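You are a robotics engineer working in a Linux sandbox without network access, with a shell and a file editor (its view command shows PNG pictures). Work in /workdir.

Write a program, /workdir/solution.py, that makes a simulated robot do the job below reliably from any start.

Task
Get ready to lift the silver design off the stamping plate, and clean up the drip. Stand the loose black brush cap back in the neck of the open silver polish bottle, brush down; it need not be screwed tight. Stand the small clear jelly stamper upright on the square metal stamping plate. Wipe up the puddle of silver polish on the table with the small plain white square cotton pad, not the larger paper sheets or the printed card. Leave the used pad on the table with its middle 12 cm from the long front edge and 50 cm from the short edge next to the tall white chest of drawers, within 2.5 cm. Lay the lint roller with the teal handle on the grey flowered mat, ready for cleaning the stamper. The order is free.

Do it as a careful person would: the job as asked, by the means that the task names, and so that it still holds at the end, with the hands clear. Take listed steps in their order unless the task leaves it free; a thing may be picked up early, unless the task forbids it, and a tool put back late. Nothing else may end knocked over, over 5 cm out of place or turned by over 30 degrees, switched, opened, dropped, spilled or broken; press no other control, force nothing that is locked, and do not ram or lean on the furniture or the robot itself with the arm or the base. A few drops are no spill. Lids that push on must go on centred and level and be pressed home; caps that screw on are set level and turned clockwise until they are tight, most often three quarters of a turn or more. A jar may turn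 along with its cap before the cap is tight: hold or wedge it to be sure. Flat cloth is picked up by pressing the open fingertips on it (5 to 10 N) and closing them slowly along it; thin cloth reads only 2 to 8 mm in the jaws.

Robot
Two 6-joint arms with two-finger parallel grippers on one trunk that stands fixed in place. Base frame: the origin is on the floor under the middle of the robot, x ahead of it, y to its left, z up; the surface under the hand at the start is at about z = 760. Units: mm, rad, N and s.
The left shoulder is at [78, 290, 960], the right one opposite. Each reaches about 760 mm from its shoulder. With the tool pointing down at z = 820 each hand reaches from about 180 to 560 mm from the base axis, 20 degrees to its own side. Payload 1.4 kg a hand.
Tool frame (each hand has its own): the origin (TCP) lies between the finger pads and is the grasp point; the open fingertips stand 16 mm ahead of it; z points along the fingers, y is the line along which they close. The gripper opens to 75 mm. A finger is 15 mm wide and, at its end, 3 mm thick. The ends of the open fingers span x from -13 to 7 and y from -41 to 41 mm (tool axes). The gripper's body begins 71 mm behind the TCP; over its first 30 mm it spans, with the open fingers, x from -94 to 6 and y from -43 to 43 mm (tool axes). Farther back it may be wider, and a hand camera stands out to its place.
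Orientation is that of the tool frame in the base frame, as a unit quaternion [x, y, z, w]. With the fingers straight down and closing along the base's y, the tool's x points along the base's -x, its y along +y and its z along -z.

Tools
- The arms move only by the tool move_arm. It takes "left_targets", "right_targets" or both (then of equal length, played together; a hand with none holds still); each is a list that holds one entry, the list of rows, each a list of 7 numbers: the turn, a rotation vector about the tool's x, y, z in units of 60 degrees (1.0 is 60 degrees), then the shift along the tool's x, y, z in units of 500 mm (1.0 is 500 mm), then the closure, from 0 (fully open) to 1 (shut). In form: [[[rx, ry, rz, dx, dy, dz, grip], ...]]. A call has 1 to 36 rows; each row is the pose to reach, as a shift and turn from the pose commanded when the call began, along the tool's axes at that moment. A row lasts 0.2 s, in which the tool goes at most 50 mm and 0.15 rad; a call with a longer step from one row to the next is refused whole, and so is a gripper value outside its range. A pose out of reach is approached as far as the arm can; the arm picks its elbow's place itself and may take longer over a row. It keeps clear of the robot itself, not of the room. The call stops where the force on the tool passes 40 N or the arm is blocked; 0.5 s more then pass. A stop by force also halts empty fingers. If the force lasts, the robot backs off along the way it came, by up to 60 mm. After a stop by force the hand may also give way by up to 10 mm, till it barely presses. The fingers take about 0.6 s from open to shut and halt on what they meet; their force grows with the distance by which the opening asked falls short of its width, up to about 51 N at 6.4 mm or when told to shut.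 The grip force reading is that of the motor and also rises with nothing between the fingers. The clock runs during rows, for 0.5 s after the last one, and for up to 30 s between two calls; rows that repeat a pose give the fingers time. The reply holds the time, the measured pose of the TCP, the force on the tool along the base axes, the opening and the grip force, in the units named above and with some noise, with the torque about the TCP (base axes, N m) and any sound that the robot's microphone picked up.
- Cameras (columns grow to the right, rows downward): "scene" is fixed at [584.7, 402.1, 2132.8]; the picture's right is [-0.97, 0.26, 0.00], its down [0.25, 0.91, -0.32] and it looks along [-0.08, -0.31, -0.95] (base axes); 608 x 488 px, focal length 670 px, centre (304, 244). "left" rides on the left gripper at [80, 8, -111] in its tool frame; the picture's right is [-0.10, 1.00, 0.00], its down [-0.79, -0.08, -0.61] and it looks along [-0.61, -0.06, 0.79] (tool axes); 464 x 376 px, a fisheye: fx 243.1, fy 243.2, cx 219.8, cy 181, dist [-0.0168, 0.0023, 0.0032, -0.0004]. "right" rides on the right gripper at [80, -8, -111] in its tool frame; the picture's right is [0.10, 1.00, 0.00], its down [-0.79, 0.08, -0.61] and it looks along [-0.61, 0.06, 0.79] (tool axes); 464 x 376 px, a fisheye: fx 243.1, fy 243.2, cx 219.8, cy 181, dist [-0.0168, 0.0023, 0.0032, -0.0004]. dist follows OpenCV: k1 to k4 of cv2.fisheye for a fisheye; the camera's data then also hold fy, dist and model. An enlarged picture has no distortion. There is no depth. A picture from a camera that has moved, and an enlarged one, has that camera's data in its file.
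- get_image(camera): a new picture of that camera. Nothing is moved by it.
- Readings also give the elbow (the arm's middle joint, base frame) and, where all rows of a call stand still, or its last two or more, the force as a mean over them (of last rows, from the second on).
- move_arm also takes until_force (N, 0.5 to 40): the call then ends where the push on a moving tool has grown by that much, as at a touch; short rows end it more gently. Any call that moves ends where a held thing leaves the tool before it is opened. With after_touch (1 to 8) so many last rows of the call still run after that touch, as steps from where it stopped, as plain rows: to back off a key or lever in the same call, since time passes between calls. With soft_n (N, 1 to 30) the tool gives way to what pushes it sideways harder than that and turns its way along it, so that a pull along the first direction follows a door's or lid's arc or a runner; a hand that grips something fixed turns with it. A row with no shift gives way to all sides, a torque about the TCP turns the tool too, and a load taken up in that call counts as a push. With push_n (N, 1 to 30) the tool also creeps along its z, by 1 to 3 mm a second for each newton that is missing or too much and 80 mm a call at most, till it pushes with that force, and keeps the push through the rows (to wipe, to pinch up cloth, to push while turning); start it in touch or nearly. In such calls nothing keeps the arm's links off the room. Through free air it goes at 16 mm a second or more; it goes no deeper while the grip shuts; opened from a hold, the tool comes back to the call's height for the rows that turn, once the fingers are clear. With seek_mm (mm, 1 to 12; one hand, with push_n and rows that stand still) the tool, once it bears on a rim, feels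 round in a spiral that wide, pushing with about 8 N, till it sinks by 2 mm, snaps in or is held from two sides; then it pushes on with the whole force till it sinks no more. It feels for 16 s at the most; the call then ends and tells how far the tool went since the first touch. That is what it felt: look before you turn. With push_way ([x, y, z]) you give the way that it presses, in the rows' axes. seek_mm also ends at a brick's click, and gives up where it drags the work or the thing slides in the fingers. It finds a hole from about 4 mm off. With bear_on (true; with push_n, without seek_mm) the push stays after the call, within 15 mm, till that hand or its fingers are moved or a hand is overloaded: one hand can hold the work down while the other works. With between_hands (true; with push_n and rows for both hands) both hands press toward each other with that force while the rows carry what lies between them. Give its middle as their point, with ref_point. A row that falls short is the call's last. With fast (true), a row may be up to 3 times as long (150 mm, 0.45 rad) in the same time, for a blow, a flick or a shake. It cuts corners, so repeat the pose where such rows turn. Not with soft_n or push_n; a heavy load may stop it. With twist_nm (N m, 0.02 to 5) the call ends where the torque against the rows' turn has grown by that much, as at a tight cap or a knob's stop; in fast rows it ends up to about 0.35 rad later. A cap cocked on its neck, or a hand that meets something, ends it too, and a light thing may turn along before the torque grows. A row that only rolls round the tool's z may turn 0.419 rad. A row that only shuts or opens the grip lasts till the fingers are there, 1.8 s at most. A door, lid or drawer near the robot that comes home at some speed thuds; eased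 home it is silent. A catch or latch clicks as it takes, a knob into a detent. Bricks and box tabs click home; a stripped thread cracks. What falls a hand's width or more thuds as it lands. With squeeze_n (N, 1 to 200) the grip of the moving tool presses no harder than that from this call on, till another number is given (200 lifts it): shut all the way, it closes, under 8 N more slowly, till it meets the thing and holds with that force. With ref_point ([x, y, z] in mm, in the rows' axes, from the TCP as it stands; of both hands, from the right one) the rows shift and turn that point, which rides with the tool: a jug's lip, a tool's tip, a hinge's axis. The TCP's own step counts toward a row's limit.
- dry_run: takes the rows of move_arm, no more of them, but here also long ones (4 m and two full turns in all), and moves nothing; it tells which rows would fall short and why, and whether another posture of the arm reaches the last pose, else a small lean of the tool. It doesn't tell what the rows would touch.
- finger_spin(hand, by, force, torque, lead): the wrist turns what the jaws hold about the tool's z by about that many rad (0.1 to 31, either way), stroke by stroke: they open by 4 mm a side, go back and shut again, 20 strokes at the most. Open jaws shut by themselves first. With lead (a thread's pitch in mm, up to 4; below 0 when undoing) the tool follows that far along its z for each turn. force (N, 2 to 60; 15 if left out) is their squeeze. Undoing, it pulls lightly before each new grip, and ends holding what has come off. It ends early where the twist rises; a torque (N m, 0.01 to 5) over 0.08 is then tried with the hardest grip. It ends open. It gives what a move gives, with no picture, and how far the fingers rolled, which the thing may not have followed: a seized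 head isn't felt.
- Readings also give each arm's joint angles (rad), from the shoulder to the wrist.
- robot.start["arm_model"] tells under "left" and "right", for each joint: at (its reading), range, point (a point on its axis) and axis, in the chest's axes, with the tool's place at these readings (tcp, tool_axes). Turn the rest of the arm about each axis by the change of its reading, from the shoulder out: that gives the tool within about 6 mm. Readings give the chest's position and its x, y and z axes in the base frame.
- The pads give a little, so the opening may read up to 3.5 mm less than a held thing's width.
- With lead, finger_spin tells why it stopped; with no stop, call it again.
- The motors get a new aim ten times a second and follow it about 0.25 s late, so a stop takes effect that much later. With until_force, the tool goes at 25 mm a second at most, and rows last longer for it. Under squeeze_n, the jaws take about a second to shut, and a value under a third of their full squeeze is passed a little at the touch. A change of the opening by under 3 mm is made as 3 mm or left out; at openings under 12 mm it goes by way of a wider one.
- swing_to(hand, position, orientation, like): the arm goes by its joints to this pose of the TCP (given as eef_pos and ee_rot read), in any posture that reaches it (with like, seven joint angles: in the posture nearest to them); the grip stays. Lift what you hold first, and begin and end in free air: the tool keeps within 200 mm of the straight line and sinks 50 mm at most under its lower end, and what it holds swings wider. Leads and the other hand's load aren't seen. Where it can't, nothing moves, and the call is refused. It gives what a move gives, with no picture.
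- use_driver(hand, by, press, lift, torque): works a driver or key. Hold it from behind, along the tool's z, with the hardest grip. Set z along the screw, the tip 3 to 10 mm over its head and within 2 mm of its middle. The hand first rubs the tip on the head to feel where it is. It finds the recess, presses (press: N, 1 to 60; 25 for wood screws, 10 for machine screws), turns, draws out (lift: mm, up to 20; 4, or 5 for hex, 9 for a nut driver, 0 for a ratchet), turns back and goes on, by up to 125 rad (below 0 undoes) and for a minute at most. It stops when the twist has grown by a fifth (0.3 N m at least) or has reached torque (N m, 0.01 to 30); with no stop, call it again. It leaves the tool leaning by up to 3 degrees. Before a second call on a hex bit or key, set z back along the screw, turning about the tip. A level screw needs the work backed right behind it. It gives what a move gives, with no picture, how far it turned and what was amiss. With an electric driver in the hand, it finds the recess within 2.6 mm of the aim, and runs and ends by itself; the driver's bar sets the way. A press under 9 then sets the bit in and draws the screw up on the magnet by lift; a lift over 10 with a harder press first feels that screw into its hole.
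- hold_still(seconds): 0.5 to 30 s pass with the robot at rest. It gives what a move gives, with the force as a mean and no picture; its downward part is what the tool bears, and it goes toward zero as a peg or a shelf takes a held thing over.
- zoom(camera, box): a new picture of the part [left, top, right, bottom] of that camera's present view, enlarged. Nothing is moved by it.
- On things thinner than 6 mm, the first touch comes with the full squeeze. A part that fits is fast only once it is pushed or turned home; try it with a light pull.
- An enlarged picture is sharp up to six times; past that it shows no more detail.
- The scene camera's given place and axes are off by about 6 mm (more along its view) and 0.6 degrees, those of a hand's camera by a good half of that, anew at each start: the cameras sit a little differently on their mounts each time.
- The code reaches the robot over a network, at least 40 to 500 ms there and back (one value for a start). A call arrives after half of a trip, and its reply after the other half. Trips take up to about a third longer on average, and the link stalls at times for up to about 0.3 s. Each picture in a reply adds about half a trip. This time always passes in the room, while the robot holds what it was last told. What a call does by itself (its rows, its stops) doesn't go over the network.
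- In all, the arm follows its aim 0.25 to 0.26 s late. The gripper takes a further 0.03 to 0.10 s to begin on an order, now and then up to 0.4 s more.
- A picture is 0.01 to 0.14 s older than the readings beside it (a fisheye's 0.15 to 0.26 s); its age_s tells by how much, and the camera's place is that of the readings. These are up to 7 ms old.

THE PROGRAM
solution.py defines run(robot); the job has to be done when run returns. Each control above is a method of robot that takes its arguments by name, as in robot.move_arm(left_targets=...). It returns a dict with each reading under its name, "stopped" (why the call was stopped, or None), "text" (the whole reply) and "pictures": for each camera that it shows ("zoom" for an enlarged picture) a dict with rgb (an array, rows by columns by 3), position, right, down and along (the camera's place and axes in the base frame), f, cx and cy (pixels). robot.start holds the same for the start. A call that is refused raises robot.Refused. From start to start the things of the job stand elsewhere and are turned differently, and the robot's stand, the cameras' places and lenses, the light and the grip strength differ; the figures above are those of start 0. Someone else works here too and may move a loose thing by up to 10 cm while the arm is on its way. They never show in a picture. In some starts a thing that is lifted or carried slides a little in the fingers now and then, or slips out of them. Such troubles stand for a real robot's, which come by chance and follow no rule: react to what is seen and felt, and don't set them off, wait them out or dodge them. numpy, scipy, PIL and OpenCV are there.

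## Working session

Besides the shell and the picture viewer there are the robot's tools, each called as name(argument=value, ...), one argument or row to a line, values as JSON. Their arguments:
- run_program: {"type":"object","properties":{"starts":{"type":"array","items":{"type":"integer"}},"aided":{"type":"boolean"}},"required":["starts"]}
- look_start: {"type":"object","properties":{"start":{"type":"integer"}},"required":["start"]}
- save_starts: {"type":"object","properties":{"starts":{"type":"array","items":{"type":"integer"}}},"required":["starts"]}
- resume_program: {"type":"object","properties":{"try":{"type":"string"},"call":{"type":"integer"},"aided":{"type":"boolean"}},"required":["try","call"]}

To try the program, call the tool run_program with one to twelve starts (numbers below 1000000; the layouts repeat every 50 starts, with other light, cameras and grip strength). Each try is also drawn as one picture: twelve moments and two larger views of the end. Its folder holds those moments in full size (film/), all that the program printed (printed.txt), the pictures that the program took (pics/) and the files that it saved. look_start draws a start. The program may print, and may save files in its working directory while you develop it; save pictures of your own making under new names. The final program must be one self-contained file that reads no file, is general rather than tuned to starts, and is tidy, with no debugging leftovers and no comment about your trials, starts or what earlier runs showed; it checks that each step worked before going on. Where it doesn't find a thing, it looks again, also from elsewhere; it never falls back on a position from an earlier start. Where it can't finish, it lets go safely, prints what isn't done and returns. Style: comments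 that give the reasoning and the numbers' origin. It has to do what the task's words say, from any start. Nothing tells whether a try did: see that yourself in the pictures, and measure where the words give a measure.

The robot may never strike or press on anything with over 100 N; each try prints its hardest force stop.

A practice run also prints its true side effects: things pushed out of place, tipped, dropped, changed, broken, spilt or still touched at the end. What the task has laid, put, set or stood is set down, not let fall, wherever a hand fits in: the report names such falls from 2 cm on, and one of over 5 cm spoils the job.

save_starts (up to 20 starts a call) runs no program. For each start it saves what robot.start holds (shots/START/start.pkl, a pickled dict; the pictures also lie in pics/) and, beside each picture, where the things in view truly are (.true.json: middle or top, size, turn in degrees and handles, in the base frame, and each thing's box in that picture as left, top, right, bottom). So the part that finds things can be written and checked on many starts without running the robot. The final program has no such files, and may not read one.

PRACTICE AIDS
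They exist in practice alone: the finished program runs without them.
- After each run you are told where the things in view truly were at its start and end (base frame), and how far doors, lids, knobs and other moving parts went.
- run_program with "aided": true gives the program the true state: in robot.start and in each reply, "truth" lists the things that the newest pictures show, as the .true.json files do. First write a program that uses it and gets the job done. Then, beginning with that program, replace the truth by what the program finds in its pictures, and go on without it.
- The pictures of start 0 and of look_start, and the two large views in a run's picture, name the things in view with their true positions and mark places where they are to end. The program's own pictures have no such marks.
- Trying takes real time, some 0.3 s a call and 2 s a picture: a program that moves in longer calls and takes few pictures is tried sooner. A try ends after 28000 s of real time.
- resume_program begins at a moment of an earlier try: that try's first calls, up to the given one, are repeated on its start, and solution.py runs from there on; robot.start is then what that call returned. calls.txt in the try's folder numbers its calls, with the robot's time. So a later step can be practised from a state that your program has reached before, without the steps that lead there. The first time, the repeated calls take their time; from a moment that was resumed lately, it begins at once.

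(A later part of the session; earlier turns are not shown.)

View /workdir/v/a.png

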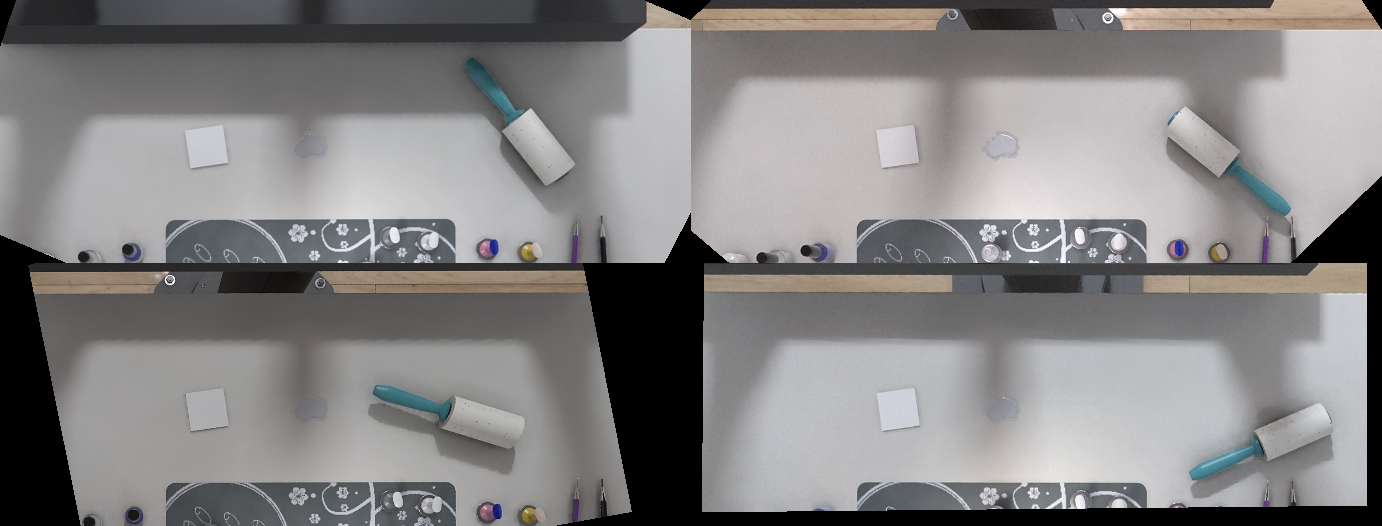

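```bash
cd /workdir && ls && wc -l src/*.py *.py && cat src/a_core.py src/b_outline.py
```

```text
__pycache__
both.sh
dev.py
exp1.py
exp2.py
exp3.py
feas.py
kin0.py
lay.py
lib.py
loc0.py
pics
runs
shots
show.py
side.py
solution.py
src
start0
t1.py
t10.py
t11.py
t2.py
t3.py
t4.py
t5.py
t6.py
t7.py
t8.py
t9.py
tools.py
v
vis0.py
  318 src/a_core.py
   70 src/b_outline.py
  255 src/c_arm.py
   68 src/d_plan.py
   60 dev.py
   93 exp1.py
   28 exp2.py
   25 exp3.py
   67 feas.py
   19 kin0.py
   19 lay.py
  101 lib.py
   67 loc0.py
    8 show.py
   19 side.py
    2 solution.py
   16 t1.py
    7 t10.py
   11 t11.py
   18 t2.py
   25 t3.py
    9 t4.py
    9 t5.py
   21 t6.py
    9 t7.py
   27 t8.py
   10 t9.py
   37 tools.py
   50 vis0.py
 1468 total
import copy

import cv2
import numpy as np
from scipy import ndimage
from scipy.optimize import least_squares
from scipy.spatial.transform import Rotation

# All lengths are mm, in the base frame. The things' sizes were measured in enlarged pictures.
TABLE_Z = 760.0
MAT_Z = 761.0
MAT_HALF = np.array([142.5, 210.0])
UP = np.array([0.0, 0.0, 1.0])


class Trouble(Exception):
    """A step did not work out; the caller may look again and retry."""


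# ---------------------------------------------------------------- geometry

def turn(axis, angle):
    return Rotation.from_rotvec(np.multiply.outer(angle, np.eye(3)[axis])).as_matrix()


def heading(angle):
    return np.stack([np.cos(angle), np.sin(angle), np.zeros_like(angle)], -1)


def unit(v):
    return v / np.linalg.norm(v, axis=-1, keepdims=True)


def rotvec(R):
    return Rotation.from_matrix(R).as_rotvec()


def spin(v):
    return Rotation.from_rotvec(v).as_matrix()


def at_height(p, z):
    return np.array([p[0], p[1], z], float)


def combinations(*values):
    return [a.ravel() for a in np.meshgrid(*values, indexing="ij")]


def leaning(azimuth, lean):
    """Tool axes with the fingers leaning from straight down toward an azimuth, closing level."""
    return turn(2, azimuth) @ turn(1, np.pi - lean)


def grid(centre, half, step, yaw=0.0):
    """Points of a level rectangle; rows run along its own x, columns along its y."""
    x, y = (np.arange(-h, h + step / 2, step) for h in half)
    R = turn(2, yaw)
    return centre + x[:, None, None] * R[:, 0] + y[None, :, None] * R[:, 1]


def corners(centre, half, yaw=0.0):
    signs = np.array([[1, 1], [1, -1], [-1, -1], [-1, 1]])
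    return centre + (signs * half) @ turn(2, yaw)[:, :2].T


def grey(rgb):
    return cv2.cvtColor(rgb, cv2.COLOR_RGB2GRAY).astype(np.float32)


def peak(values):
    """Place of the largest value along the last axis, refined by a parabola, and that value."""
    k = np.clip(values.argmax(-1), 1, values.shape[-1] - 2)[..., None]
    a, b, c = (np.take_along_axis(values, k + i, -1)[..., 0] for i in (-1, 0, 1))
    return k[..., 0] + np.clip((c - a) / np.maximum(2 * (2 * b - a - c), 1e-9), -1, 1), b


# ---------------------------------------------------------------- cameras

class View:
    """A picture and the camera that took it."""

    def __init__(self, picture):
        self.rgb = picture["rgb"]
        self.C = np.array(picture["position"], float)
        u, _, vt = np.linalg.svd(np.stack([picture[k] for k in ("right", "down", "along")], 1))
        self.R = u @ vt
        self.f = np.array([picture["f"], picture.get("fy", picture["f"])])
        self.centre = np.array([picture["cx"], picture["cy"]]) - 0.5  # arrays index pixel middles
        self.dist = picture["dist"] if picture.get("model") == "fisheye" else None
        self.size = np.array(self.rgb.shape[1::-1])

    def placed(self, C, R):
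        other = copy.copy(self)
        other.C, other.R = C, R
        return other

    def nudged(self, v):
        return self.placed(self.C + v[3:6], self.R @ spin(v[:3]))

    def _stretch(self, angle):
        return np.polyval([*self.dist[::-1], 1.0], angle * angle)

    def pixels(self, points):
        d = (np.asarray(points, float) - self.C) @ self.R
        if self.dist is None:
            return d[..., :2] / np.maximum(d[..., 2:], 1e-3) * self.f + self.centre
        r = np.hypot(d[..., :1], d[..., 1:2]) + 1e-9
        angle = np.arctan2(r, d[..., 2:])
        return d[..., :2] / r * angle * self._stretch(angle) * self.f + self.centre

    def rays(self, pixels):
        n = (np.asarray(pixels, float) - self.centre) / self.f
        if self.dist is None:
            return unit(np.concatenate([n, np.ones_like(n[..., :1])], -1)) @ self.R.T
        angle = r = np.linalg.norm(n, axis=-1, keepdims=True) + 1e-9
        for _ in range(3):
            angle = r / self._stretch(angle)
        return np.concatenate([n / r * np.sin(angle), np.cos(angle)], -1) @ self.R.T

    def hit(self, pixels, z):
        d = self.rays(pixels)
        return self.C + d * (z - self.C[2]) / np.minimum(d[..., 2:], -1e-3)

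    def inset(self, points):
        """How many pixels inside the picture's frame the points fall."""
        uv = self.pixels(points)
        return np.minimum(uv, self.size - 1 - uv).min(-1)

    def sample(self, points, image=None):
        uv = self.pixels(points).astype(np.float32)
        return cv2.remap(self.rgb if image is None else image, uv, None, cv2.INTER_LINEAR,
                         borderMode=cv2.BORDER_REPLICATE)


def mosaic(views, points):
    """Colours of a 2-D array of points, blended from overlapping views; black where unseen."""
    total = np.zeros(points.shape, np.float32)
    weight = np.zeros(points.shape[:2] + (1,), np.float32)
    for view in views:
        w = np.clip(view.inset(points), 0, 30)[..., None]
        if w.any():
            total += view.sample(points) * w
            weight += w
    return total / np.maximum(weight, 1e-6)


def top_view(views, centre, half, step):
    """Views from one place as one picture, as if their camera had looked straight down."""
    points = grid(centre, half, step)
    eye = views[0].C
    cy, cx, f = (eye - points[0, 0]) / step + [0.5, 0.5, 0]
    view = View(dict(rgb=mosaic(views, points).astype(np.uint8), position=eye, right=[0, 1, 0], down=[1, 0, 0],
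                     along=-UP, f=f, cx=cx, cy=cy))
    view.points, view.step = points, step
    return view


class SceneCamera:
    """The fixed camera. Its given place is only approximate, until the mat has refined it."""

    def __init__(self, robot):
        self.robot = robot
        self.view = View(robot.start["pictures"]["scene"])

    def picture(self):
        picture = self.robot.get_image(camera="scene")["pictures"]["scene"]
        return View(picture).placed(self.view.C, self.view.R)

    def cover(self, outline, step):
        """Enlarged pictures that together show a convex outline at about step mm a pixel."""
        view = self.view
        uv = view.pixels(outline)
        depth = (outline.mean(0) - view.C) @ view.R[:, 2]
        size = view.size * np.clip(step * view.f[0] / depth, 1 / 6, 1)
        low = np.clip(uv.min(0), 0, view.size - size)
        high = np.clip(uv.max(0) - size, low, view.size - size)
        counts = np.ceil((high - low) / (0.95 * size)).astype(int) + 1
        views = []
        for u, v in zip(*combinations(*(np.linspace(*a) for a in zip(low, high, counts)))):
            box = np.float32([u, v] + size * np.array([[0, 0], [1, 0], [1, 1], [0, 1]]))
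            if cv2.intersectConvexConvex(box, np.float32(uv))[0] > 1:
                reply = self.robot.zoom(camera="scene", box=box[[0, 2]].ravel().tolist())
                views.append(View(reply["pictures"]["zoom"]).placed(view.C, view.R))
        return views


class Mat:
    """The flowered mat: a sharp top view of it is the map by which the hands find their place."""

    STEP = 0.4

    def __init__(self, scene):
        self.scene = scene
        self._find_roughly()
        self._fit_edges(scene.cover(self.outline(30), self.STEP))
        self.points = grid(self.centre, MAT_HALF + 25, self.STEP, self.yaw)
        self._rays = {}
        self._draw()

    def outline(self, margin=0.0):
        return corners(self.centre, MAT_HALF + margin, self.yaw)

    def local(self, points):
        return ((points - self.centre) @ turn(2, self.yaw))[..., :2]

    def refresh(self):
        self.views = self.scene.cover(self.outline(25), self.STEP)
        self._draw()

    def _draw(self):
        self.rgb = mosaic(self.views, self.points)
        self.grey = grey(self.rgb)
        seen = ndimage.minimum_filter(self.grey, 9) > 0
        self._soft = cv2.GaussianBlur(self.grey, (0, 0), 1.2) * seen

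    def _find_roughly(self):
        """The rectangle of the mat's size that is darker inside than outside on all four sides."""
        view, step, best = self.scene.picture(), 4.0, (0.0,)
        nx, ny = np.round(MAT_HALF / step).astype(int)
        for yaw in np.radians(np.arange(-30, 31, 1.5)):
            points = grid(np.array([620.0, 0.0, MAT_Z]), (360, 520), step, yaw)
            shade = np.log(grey(view.sample(points)) + 5)
            score = 0.0
            for axis, half, length in ((0, nx, ny), (1, ny, nx)):
                rise = np.roll(shade, -2, axis) - np.roll(shade, 2, axis)
                for side in (1, -1):
                    edge = ndimage.uniform_filter1d(np.clip(side * rise, -0.4, 0.4), 2 * length, 1 - axis)
                    score = score + np.roll(edge, -side * half, axis) / 4
            k = np.unravel_index(score.argmax(), score.shape)
            best = max(best, (score[k], yaw, points[k]), key=lambda b: b[0])
        if best[0] < 0.12:
            raise Trouble("the mat is not in sight")
        _, self.yaw, self.centre = best

    def _fit_edges(self, views):
        """Four straight edges of known length fix the camera's height and lean over the table."""
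        given, centre, yaw = self.scene.view, self.centre, self.yaw
        v = np.zeros(9)

        def errors(v, edges):
            camera, R = given.nudged(v), turn(2, yaw + v[8])
            off = [((camera.hit(uv, MAT_Z) - centre - [v[6], v[7], 0]) @ R)[:, axis] - place
                   for axis, place, uv in edges]
            return np.concatenate(off + [v[:3] / 0.06, v[3:6] / 50])  # the given place, weakly

        for reach in (12, 3, 1.5):
            edges, camera = [], given.nudged(v)
            self.views = [view.placed(camera.C, camera.R) for view in views]
            for axis, side in ((0, 1), (0, -1), (1, 1), (1, -1)):
                along = np.arange(20 - MAT_HALF[1 - axis], MAT_HALF[1 - axis] - 20, 3.0)
                out = side * turn(2, self.yaw)[:, axis]
                line = self.centre + MAT_HALF[axis] * out + along[:, None] * turn(2, self.yaw)[:, 1 - axis]
                shade = grey(mosaic(self.views, line[:, None] + np.arange(-reach, reach, 0.2)[:, None] * out))
                k, rise = peak(ndimage.gaussian_filter1d(shade, 2, axis=1, order=1))
                good = (rise > 2) & (shade.min(1) > 0)
                found = line + (0.2 * k - reach)[:, None] * out
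                edges.append((axis, side * MAT_HALF[axis], camera.pixels(found[good])))
            fit = least_squares(errors, v, args=(edges,), loss="cauchy", f_scale=reach / 10,
                                x_scale=[0.001] * 3 + [1] * 5 + [0.001])
            v = fit.x
            self.centre, self.yaw = centre + [v[6], v[7], 0], yaw + v[8]
        if (np.abs(fit.fun) < 0.3).sum() < 150:
            raise Trouble("the mat's edges are not clear")
        self.scene.view = camera = given.nudged(v)
        self.views = [view.placed(camera.C, camera.R) for view in views]

    def _expected(self, view):
        """The map as a camera would see it, and where it is known."""
        key = (*view.f, *view.centre)
        if key not in self._rays:
            u, v = ((np.arange(2 * n) + 0.5) / 2 - 0.5 for n in view.size)
            self._rays[key] = (view.rays(np.stack(np.meshgrid(u, v), -1)) @ view.R).astype(np.float32)
        d = self._rays[key] @ (view.R.T @ turn(2, self.yaw)).astype(np.float32)
        start = self.local(view.C) - self.local(self.points[0, 0])
        place = (start + d[..., :2] * ((MAT_Z - view.C[2]) / np.minimum(d[..., 2:], -1e-3))) / self.STEP
        image = cv2.remap(self._soft, place[..., ::-1].astype(np.float32), None, cv2.INTER_LINEAR)
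        image, known = (cv2.resize(a, tuple(view.size), interpolation=cv2.INTER_AREA)
                        for a in (image, np.float32(image > 0)))
        return image, known > 0.99

    def _matches(self, view, shade, reach, half):
        """Map points and the pixels at which the patches round them are really seen."""
        expected, known = self._expected(view)
        known = ndimage.minimum_filter(known, 2 * half + 1, mode="constant")
        padded = cv2.copyMakeBorder(shade, *[reach] * 4, cv2.BORDER_REPLICATE)
        pairs = []
        for y, x in np.argwhere(known[::half, ::half]) * half:
            patch = expected[y - half:y + half + 1, x - half:x + half + 1]
            if patch.std() < 8:
                continue
            window = padded[y - half:y + half + 1 + 2 * reach, x - half:x + half + 1 + 2 * reach]
            fit = cv2.matchTemplate(window, patch, cv2.TM_CCOEFF_NORMED)
            _, best, _, (i, j) = cv2.minMaxLoc(fit)
            if best > 0.65 and 0 < min(i, j) and max(i, j) < 2 * reach:
                pairs.append((x, y, x + peak(fit[j])[0] - reach, y + peak(fit[:, i])[0] - reach))
        pairs = np.array(pairs, float).reshape(-1, 4)
        return view.hit(pairs[:, :2], MAT_Z), pairs[:, 2:]

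    def locate(self, view, reach):
        """A hand camera's true place, searched within reach pixels; None if the match is poor."""
        shade, v = grey(view.rgb), np.zeros(6)

        def errors(v, points, seen):
            return np.concatenate([(view.nudged(v).pixels(points) - seen).ravel(), v[:3] * 2, v[3:] / 30])

        for reach, half in ((reach, 14), (6, 10), (3, 8), (3, 8), (3, 8)):
            found, before = self._matches(view.nudged(v), shade, reach, half), v
            if len(found[0]) < 12:
                return None
            for scale in (reach / 3, reach / 10):
                fit = least_squares(errors, v, args=found, loss="cauchy", f_scale=scale,
                                    x_scale=[0.005] * 3 + [1] * 3)
                v = fit.x
            if reach == 3 and np.abs(v - before)[3:].max() < 0.3:
                break
        good = np.linalg.norm(fit.fun[:-6].reshape(-1, 2), axis=1) < 0.6
        return view.nudged(v) if good.sum() >= 45 and good.mean() > 0.6 else None


# ---------------------------------------------------------------- outlines

class Edges:
    """The edges of a view, faint and strong alike, against which outlines are scored."""

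    def __init__(self, view, blur):
        self.view = view
        shade = cv2.GaussianBlur(np.log(view.rgb.astype(np.float32) + 12), (0, 0), blur)
        gy, gx = np.gradient(shade * blur, axis=(0, 1))
        field = np.dstack([(gx * gx - gy * gy).mean(2), (2 * gx * gy).mean(2)])  # doubled angles
        energy = cv2.GaussianBlur((gx * gx + gy * gy).mean(2), (0, 0), 2 * blur)
        grain = 4 * np.percentile(energy, 15)
        self.field = field / (2 * energy + grain + 1e-4)[..., None]

    def along(self, line):
        """For lines (..., points, 3): about 1 where a piece follows an edge, -1 across one."""
        uv = self.view.pixels(line).astype(np.float32)
        t = unit(uv[..., 1:, :] - uv[..., :-1, :] + np.float32(1e-6))
        middle = (uv[..., 1:, :] + uv[..., :-1, :]) / 2
        field = lookup(self.field, middle)
        return (t[..., 1] ** 2 - t[..., 0] ** 2) * field[..., 0] - 2 * t[..., 0] * t[..., 1] * field[..., 1]

    def score(self, lines):
        return np.concatenate([self.along(line) for line in lines], -1).mean(-1)


def lookup(image, uv):
    """Values of an image at any number of places; zero outside of it."""
    flat = uv.reshape(-1, 2).astype(np.float32)
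    padded = np.pad(flat, ((0, -len(flat) % 512), (0, 0))).reshape(-1, 512, 2)
    values = cv2.remap(image, padded, None, cv2.INTER_LINEAR)
    return values.reshape(-1, *image.shape[2:])[:len(flat)].reshape(uv.shape[:-1] + image.shape[2:])


def search(score, start, reach, step, halvings=0):
    """The parameters within reach of start that score best, on a grid and then on finer ones."""
    best, reach, step = (np.array(a, float) for a in (start, reach, step))
    counts = np.round(reach / step).astype(int)
    for _ in range(halvings + 1):
        tried = best + np.stack(combinations(*(np.arange(-n, n + 1) for n in counts)), -1) * step
        scores = np.concatenate([score(part) for part in np.array_split(tried, len(tried) // 3000 + 1)])
        best, step, counts = tried[scores.argmax()], step / 2, np.minimum(counts, 2)
    return best, scores.max()


def arc(centre, axis, radius, eye, first=-np.pi, last=np.pi, count=33):
    """Part of a circle round an axis; the angles count from the side that faces the eye."""
    side = unit(np.cross(axis, eye - centre) + 1e-9)
    near = np.cross(side, axis)
    angles = np.linspace(first, last, count)[:, None]
    return centre[..., None, :] + radius * (np.cos(angles) * near[..., None, :] + np.sin(angles) * side[..., None, :])


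def flanks(a, b, radius, eye, count=9):
    """The two straight outlines of a cylinder from a to b."""
    axis = unit(b - a)
    away = np.cross(axis, eye - a) + 1e-9
    distance = np.linalg.norm(away, axis=-1, keepdims=True)
    side, toward = away / distance, np.minimum(radius / distance, 1)
    line = a[..., None, :] + np.linspace(0, 1, count)[:, None] * (b - a)[..., None, :]
    return [line + radius * (toward * np.cross(side, axis) + s * np.sqrt(1 - toward ** 2) * side)[..., None, :]
            for s in (1, -1)]


def polyline(vertices, count):
    """Lines through vertices (..., n, 3), each side cut into count pieces."""
    return np.concatenate([np.linspace(vertices[..., i, :], vertices[..., i + 1, :], count, endpoint=False, axis=-2)
                           for i in range(vertices.shape[-2] - 1)] + [vertices[..., -1:, :]], -2)
```

```bash
cd /workdir && cat src/c_arm.py src/d_plan.py
```

```text
# ---------------------------------------------------------------- arms

# Joint ranges and link lengths as robot.start["arm_model"] gives them (its third joint is fixed).
LOW = np.array([-2.583, -1.536, 0.035, -1.536, 0.035, -2.059])
HIGH = np.array([3.019, 2.059, 3.054, 1.536, 3.107, 2.059])
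UPPER_ARM, FOREARM, FOREARM_BEND = 264.0, np.hypot(60, 245), np.arctan2(60, 245)
WRIST_TO_TCP = np.array([44.0, 0.0, 166.3])
OPEN = 75.0
# A finger's outline as its camera sees it, in tool axes, with y counted from the pad.
FINGER = np.array([(-29, 0, -14), (-20.5, 0, 0), (-8, 0, 15.5), (6.5, 0, 15.5), (6.5, 1.9, 15.8), (6.5, 2.3, 15.2),
                   (6.5, 4.3, 4), (6.5, 6.4, -8), (6.5, 7.8, -16)])


class Arm:
    """One arm. Poses given to it and by it are true ones, as the hand camera sees them on the mat.

    The readings differ from the truth mostly by a fixed offset of each joint. These offsets are
    fitted to all sightings so far; what is left of the last sighting is applied near to it.
    """

    # Expected sizes of: joint offsets, the shoulder's place, the links' sag.
    PRIOR = np.array([0.04] * 6 + [8.0] * 3 + [0.015] * 2)
    # A joint sticks till its aim is this far off (measured, and taken a little short).
    STICK = np.array([0.0045, 0.0105, 0.004, 0.002, 0.005, 0.004])

    def __init__(self, robot, side):
        self.robot, self.side = robot, side
        self.sign = 1.0 if side == "right" else -1.0
        self.shoulder = np.array([60.0, -300.0 * self.sign, 960.0])
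        self.reply = robot.start
        self.aim = self.reading()
        self.closure = 0.0
        self.mat = None
        self.errors = np.zeros(len(self.PRIOR))
        self.sightings = []
        self.rest = None
        self.lens = View(robot.start["pictures"][side])
        p, R = self.reading()
        self.mount = R.T @ (self.lens.C - p), R.T @ self.lens.R

    # -- readings and kinematics

    def reading(self):
        return (np.array(self.reply[self.side + "_eef_pos"], float),
                Rotation.from_quat(self.reply[self.side + "_ee_rot"]).as_matrix())

    def joints(self):
        return np.delete(self.reply[self.side + "_joint angles"], 2)

    def width(self):
        return self.reply[self.side + "_width"]

    def links(self, q):
        """Shoulder, elbow, both wrist points, and the tool's place and axes, for joint angles."""
        R = turn(2, self.sign * q[..., 0])
        points = [self.shoulder + R @ [20.0, 0, 0]]
        for joint, link in ((1, [0, 0, UPPER_ARM]), (2, [-60.0, 0, 245]), (3, [0, 0, 74.0])):
            R = R @ turn(1, q[..., joint])
            points.append(points[-1] + R @ link)
        R = R @ turn(0, self.sign * (q[..., 4] - np.pi / 2)) @ turn(2, self.sign * q[..., 5])
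        return (*points, points[-1] + R @ WRIST_TO_TCP, R)

    def forward(self, q):
        return self.links(q)[4:]

    def inverse(self, p, R):
        """Joint angles (elbow up) for tool poses, and by how much the arm could stretch farther."""
        x, z = R[..., 0], R[..., 2]
        wrist = p - R @ WRIST_TO_TCP - self.shoulder
        azimuth = np.arctan2(wrist[..., 1], wrist[..., 0])
        out, side = heading(azimuth), heading(azimuth + np.pi / 2)
        pitch = np.arctan2((z * out).sum(-1), z[..., 2]) % (2 * np.pi)
        r = (wrist * out).sum(-1) - 20 - 74 * np.sin(pitch)
        h = wrist[..., 2] - 74 * np.cos(pitch)
        span = np.hypot(r, h)
        bend = np.arccos(np.clip((span ** 2 - UPPER_ARM ** 2 - FOREARM ** 2) / (2 * UPPER_ARM * FOREARM), -1, 1))
        lift = np.arctan2(r, h) - np.arctan2(FOREARM * np.sin(bend), UPPER_ARM + FOREARM * np.cos(bend))
        x0 = np.cos(pitch)[..., None] * out - np.sin(pitch)[..., None] * UP
        roll = np.arctan2((x * np.cross(z, x0)).sum(-1), (x * x0).sum(-1))
        yaw = -np.arcsin(np.clip((z * side).sum(-1), -1, 1))
        elbow = bend + FOREARM_BEND
        q = [self.sign * azimuth, lift, elbow, pitch - lift - elbow, np.pi / 2 + self.sign * yaw, self.sign * roll]
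        return np.stack(q, -1), UPPER_ARM + FOREARM - span

    def _offsets(self, q, errors):
        sag = np.zeros_like(q)
        forearm = np.sin(q[..., 1] + q[..., 2] - FOREARM_BEND)
        sag[..., 1] = errors[9] * (np.sin(q[..., 1]) + forearm / 2)
        sag[..., 2] = errors[10] * forearm
        return errors[:6] + sag

    def _modelled(self, q, errors):
        p, R = self.forward(q + self._offsets(q, errors))
        return p + errors[6:9], R

    def _leftover(self, q):
        if self.rest is None:
            return np.zeros(6)
        near, rest = self.rest
        return np.exp(-np.sum((q - near) ** 2, -1) / 0.25)[..., None] * rest

    def true_pose(self, q):
        p, R = self._modelled(q, self.errors)
        rest = self._leftover(q)
        return p + rest[..., :3], spin(rest[..., 3:]) @ R

    def pose(self):
        return self.true_pose(self.inverse(*self.reading())[0])

    def solve(self, p, R):
        """The joint readings at which the tool truly has a pose, and the reach to spare."""
        p = p - self.errors[6:9]
        q, _ = self.inverse(p, R)
        rest = self._leftover(q - self._offsets(q, self.errors))
        q, spare = self.inverse(p - rest[..., :3], spin(-rest[..., 3:]) @ R)
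        q = q - self._offsets(q, self.errors)
        bend = q[..., 2] - FOREARM_BEND  # the controller, too, must take the elbow for bent
        return q, np.minimum(spare, (UPPER_ARM + FOREARM) * bend * np.abs(bend) / 8)

    # -- the hand camera

    def _camera(self, p, R):
        return p + R @ self.mount[0], R @ self.mount[1]

    def find_fingers(self):
        """Corrects the camera's place on the hand by the outlines of the open fingers."""
        p, R = self.pose()
        view = self.enlarged(p + np.array([[6, 39, 15], [6, -39, 15]]) @ R.T, 14).placed(*self.mount)
        finger = polyline(FINGER, 4) + [0, self.width() / 2, 0]
        offset = np.zeros(3)
        for blur, reach, step, halvings in ((3, 12, 1, 0), (1.2, 1, 0.25, 1)):
            edges = Edges(view, blur)
            offset, score = search(lambda v: edges.score([v[:, None] + finger * [1, s, 1] for s in (1, -1)]),
                                   offset, [reach] * 3, [step] * 3, halvings)
        if score > 0.55:
            self.mount = self.mount[0] - offset, self.mount[1]
        return score > 0.55

    def camera(self):
        return self.lens.placed(*self._camera(*self.pose()))

    def picture(self):
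        picture = self.robot.get_image(camera=self.side)["pictures"][self.side]
        return View(picture).placed(*self._camera(*self.pose()))

    def enlarged(self, points, margin=8):
        """An enlarged picture of the part of the view that holds the points."""
        camera = self.camera()
        uv = camera.pixels(points)
        half = max((np.ptp(uv, axis=0) / 2).max() + margin, 40)
        middle = (uv.min(0) + uv.max(0)) / 2
        box = np.concatenate([np.maximum(middle - half, 0), np.minimum(middle + half, camera.size)])
        if (box[2:] - box[:2]).min() < 20:
            raise Trouble("the place to look at is out of the hand camera's view")
        view = View(self.robot.zoom(camera=self.side, box=box.tolist())["pictures"]["zoom"])
        return view.placed(camera.C, camera.R)

    def locate(self):
        """Finds the hand's true pose over the mat. Returns the picture, or None if it did not."""
        self.reply = self.robot.hold_still(seconds=0.5)
        picture = self.picture()
        view = self.mat.locate(picture, 12) if self.sightings else None
        view = view or self.mat.locate(picture, 36)  # 6 degrees and 20 mm at the worst
        if view is None:
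            return None
        q = self.inverse(*self.reading())[0]
        self.sightings = [s for s in self.sightings if np.abs(s[0] - q).max() > 0.04] + [(q, view.C, view.R)]
        qs, Cs, Rs = map(np.array, zip(*self.sightings))

        def misses(errors):  # the joints' play is about 1.5 mm and 0.3 degrees
            C, R = self._camera(*self._modelled(qs, errors))
            turns = rotvec(R @ Rs.transpose(0, 2, 1))
            return np.concatenate([(C - Cs).ravel() / 1.5, turns.ravel() / 0.005, errors / self.PRIOR])

        self.errors = least_squares(misses, self.errors, x_scale=self.PRIOR, loss="soft_l1", f_scale=2).x
        R = view.R @ self.mount[1].T
        p_model, R_model = self._modelled(q, self.errors)
        self.rest = q, np.concatenate([view.C - R @ self.mount[0] - p_model, rotvec(R @ R_model.T)])
        return view

    # -- motion

    def play(self, poses, opening=None, **options):
        """Sends poses (as the readings count them), a row each. Returns why it stopped, or None."""
        if opening is not None:
            self.closure = float(np.clip(1 - opening / OPEN, 0, 1))
        for first in range(0, len(poses), 36):
            p0, R0 = self.aim
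            part = poses[first:first + 36]
            rows = [[*(rotvec(R0.T @ R) / (np.pi / 3)), *(R0.T @ (p - p0) / 500), self.closure] for p, R in part]
            self.reply = self.robot.move_arm(**{self.side + "_targets": [np.array(rows).tolist()]}, **options)
            self.aim = part[-1]
            if self.reply["stopped"] or "push_n" in options:  # the controller has changed its aim
                self.aim = self.reading()
            if self.reply["stopped"]:
                return self.reply["stopped"]
        return None

    def rows(self, stations, step):
        """Poses along straight lines in joint space, from the present aim through the stations."""
        poses, q0 = [], self.inverse(*self.aim)[0]
        for q1 in stations:
            p, R = self.forward(np.linspace(q0, q1, 21))
            longest = max(np.linalg.norm(np.diff(p, axis=0), axis=1).max() / step,
                          np.linalg.norm(rotvec(R[1:] @ R[:-1].transpose(0, 2, 1)), axis=1).max() / 0.13)
            count = max(1, int(np.ceil(20 * longest)))
            poses += zip(*self.forward(np.linspace(q0, q1, count + 1)[1:]))
            q0 = q1
        return poses

    def swing(self, stations, step=40, opening=None):
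        """A move through free air that ends with a dying wiggle.

        The wiggle frees the joints of their friction's lag (up to 10 mm), so that the arm rests
        where it is aimed.
        """
        wiggle = np.array([1, 1, -1, 1.5, 1.5, 1.5]) * 0.014
        ending = [np.clip(stations[-1] + a * wiggle, LOW, HIGH) for a in (1, -0.8, 0.6, -0.4, 0.2, 0)]
        poses = self.rows(stations, step) + [self.forward(q) for q in ending]
        stop = self.play(poses, opening)
        if stop:
            raise Trouble(f"the {self.side} arm was stopped: {stop}")
        self.aim = self.reading()

    def shift(self, p, R, step=12, opening=None, **options):
        """Goes straight to a true pose near by. Each joint's aim leads it by as much as it sticks."""
        p0, R0 = self.pose()
        now, aim = self.inverse(*self.reading())[0], self.inverse(*self.aim)[0]
        parts = np.linspace(0, 1, int(np.linalg.norm(p - p0) // 20) + 2)[:, None]
        q, _ = self.solve(p0 + parts * (p - p0), spin(parts * rotvec(R @ R0.T)) @ R0)
        way = np.clip(np.diff(q, axis=0) / 0.0015, -1, 1)
        lead = way * np.clip(np.sign(way) * (aim - now), self.STICK, 2.5 * self.STICK)
        stations = now + q - q[0] + np.vstack([lead[:1], lead])
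        stations = np.clip(stations, LOW + 0.005, HIGH - 0.005)
        stations[:, 2] = np.maximum(stations[:, 2], FOREARM_BEND + 0.08)
        return self.play(self.rows(stations, step), opening, **options)

    def settle(self, p, R, within, tries=6, look=True):
        """Corrects by sight till the tool is within so many mm of a pose. Returns the distance."""
        for attempt in range(tries + 1):
            if look:
                self.locate()
            here, axes = self.pose()
            miss = max(np.linalg.norm(here - p), 40 * np.linalg.norm(rotvec(axes @ R.T)))
            if miss < within or attempt == tries:
                return miss
            stop = self.shift(p, R)
            if stop:
                raise Trouble(f"the {self.side} arm was stopped: {stop}")

    def jaws(self, opening, **options):
        self.play([self.aim] * 3, opening, **options)
        return self.width()


# ---------------------------------------------------------------- planning

def hand_shape(arm, opening):
    """The hand as balls (x, y, z, radius) in tool axes; from its description and side views."""
    balls = []
    for z, back, thick in ((15.5, -9, 3), (9, -14, 3.5), (2, -19, 4.5), (-6, -25, 6), (-14, -30, 9.5),
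                           (-23, -37, 13), (-33, -47, 17.5), (-45, -63, 23), (-57, -86, 28)):
        for x in np.linspace(6.5, back, int((6.5 - back) / 10) + 2):
            for y in (opening / 2, opening / 2 + thick):
                balls += [(x, y, z, 0), (x, -y, z, 0)]
    for x in np.linspace(-2, -89, 6):
        for y in np.linspace(-1, 1, 6):
            balls += [(x, y * max(38, opening / 2 + 21), -69, 9), (x, y * 38, -86, 9)]
    balls += [(-44, 0, -110, 34), (-44, 0, -135, 34), (-44, 0, -165, 40), (-44, 0, -200, 40), (-85, 0, -103, 16)]
    x, y, z = arm.mount[0]
    balls += [(rod, y, z - 12, 7) for rod in range(-10, 80, 10)] + [(x + 7.5, y, z - 10, 18)]
    return np.array(balls, float)


def clearance(balls, p, R, obstacles):
    """Least gap between balls that ride with the poses and upright cylinders (x, y, radius, top)."""
    points = (p[:, None] + balls[:, :3] @ R.transpose(0, 2, 1)).astype(np.float32)
    gap = np.full(len(p), 100.0)
    for x, y, radius, top in obstacles:
        aside = np.maximum(np.hypot(points[..., 0] - x, points[..., 1] - y) - radius, 0)
        gap = np.minimum(gap, (np.hypot(aside, np.maximum(points[..., 2] - top, 0)) - balls[:, 3]).min(1))
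    return gap


def drawn_back(arm, p, R, height):
    """The place from which a pose is approached: above it, and a little nearer, for the reach."""
    return p + height * (UP - 0.25 * unit((p - arm.shoulder) * [1, 1, 0]))


def strain(arm, p, R, opening, obstacles, height, lift=None):
    """How uncomfortable poses and the way down to them are; infinite where they can't be had.

    Each margin (reach, joint ranges, gaps to the table and to things) counts the more the smaller
    it is. The way down starts at drawn_back(), or straight above where lift is given.
    """
    top = drawn_back(arm, p, R, height) if lift is None else p + lift * UP
    cost = np.zeros(len(p))
    for place in (p, top):
        q, spare = arm.solve(place, R)
        room = np.minimum(q - LOW, HIGH - q).min(-1)
        cost += np.where((spare > 2) & (room > 0.02), np.exp(-np.abs(spare) / 7) + np.exp(-np.abs(room) / 0.06), np.inf)
    fine = np.isfinite(cost)
    p, top, R = p[fine], top[fine], R[fine]
    balls = hand_shape(arm, opening)
    body = balls[balls[:, 2] < -20]
    table = (p[:, 2:] + R[:, 2] @ body[:, :3].T - body[:, 3]).min(1) - MAT_Z
    gap = np.minimum(table, np.min([clearance(balls, p + part * (top - p), R, obstacles) for part in (0, 0.25, 0.6)], 0))
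    cost[fine] += np.where(gap > 1.5, 3 * np.exp(-np.abs(gap) / 5), np.inf)
    return cost


def grasp_axes(axis, across, pitch, roll):
    """Tool axes for holding a rod: the fingers close across it and point pitch off its axis.

    They come from the side opposite to across, rolled about the axis; the hand's body lies over
    the end to which the axis points, its camera over the other.
    """
    inward = np.cos(roll)[:, None] * across + np.sin(roll)[:, None] * np.cross(axis, across)
    z = np.cos(pitch)[:, None] * axis + np.sin(pitch)[:, None] * inward
    x = np.cos(pitch)[:, None] * inward - np.sin(pitch)[:, None] * axis
    return np.stack([x, np.cross(z, x), z], -1)
```

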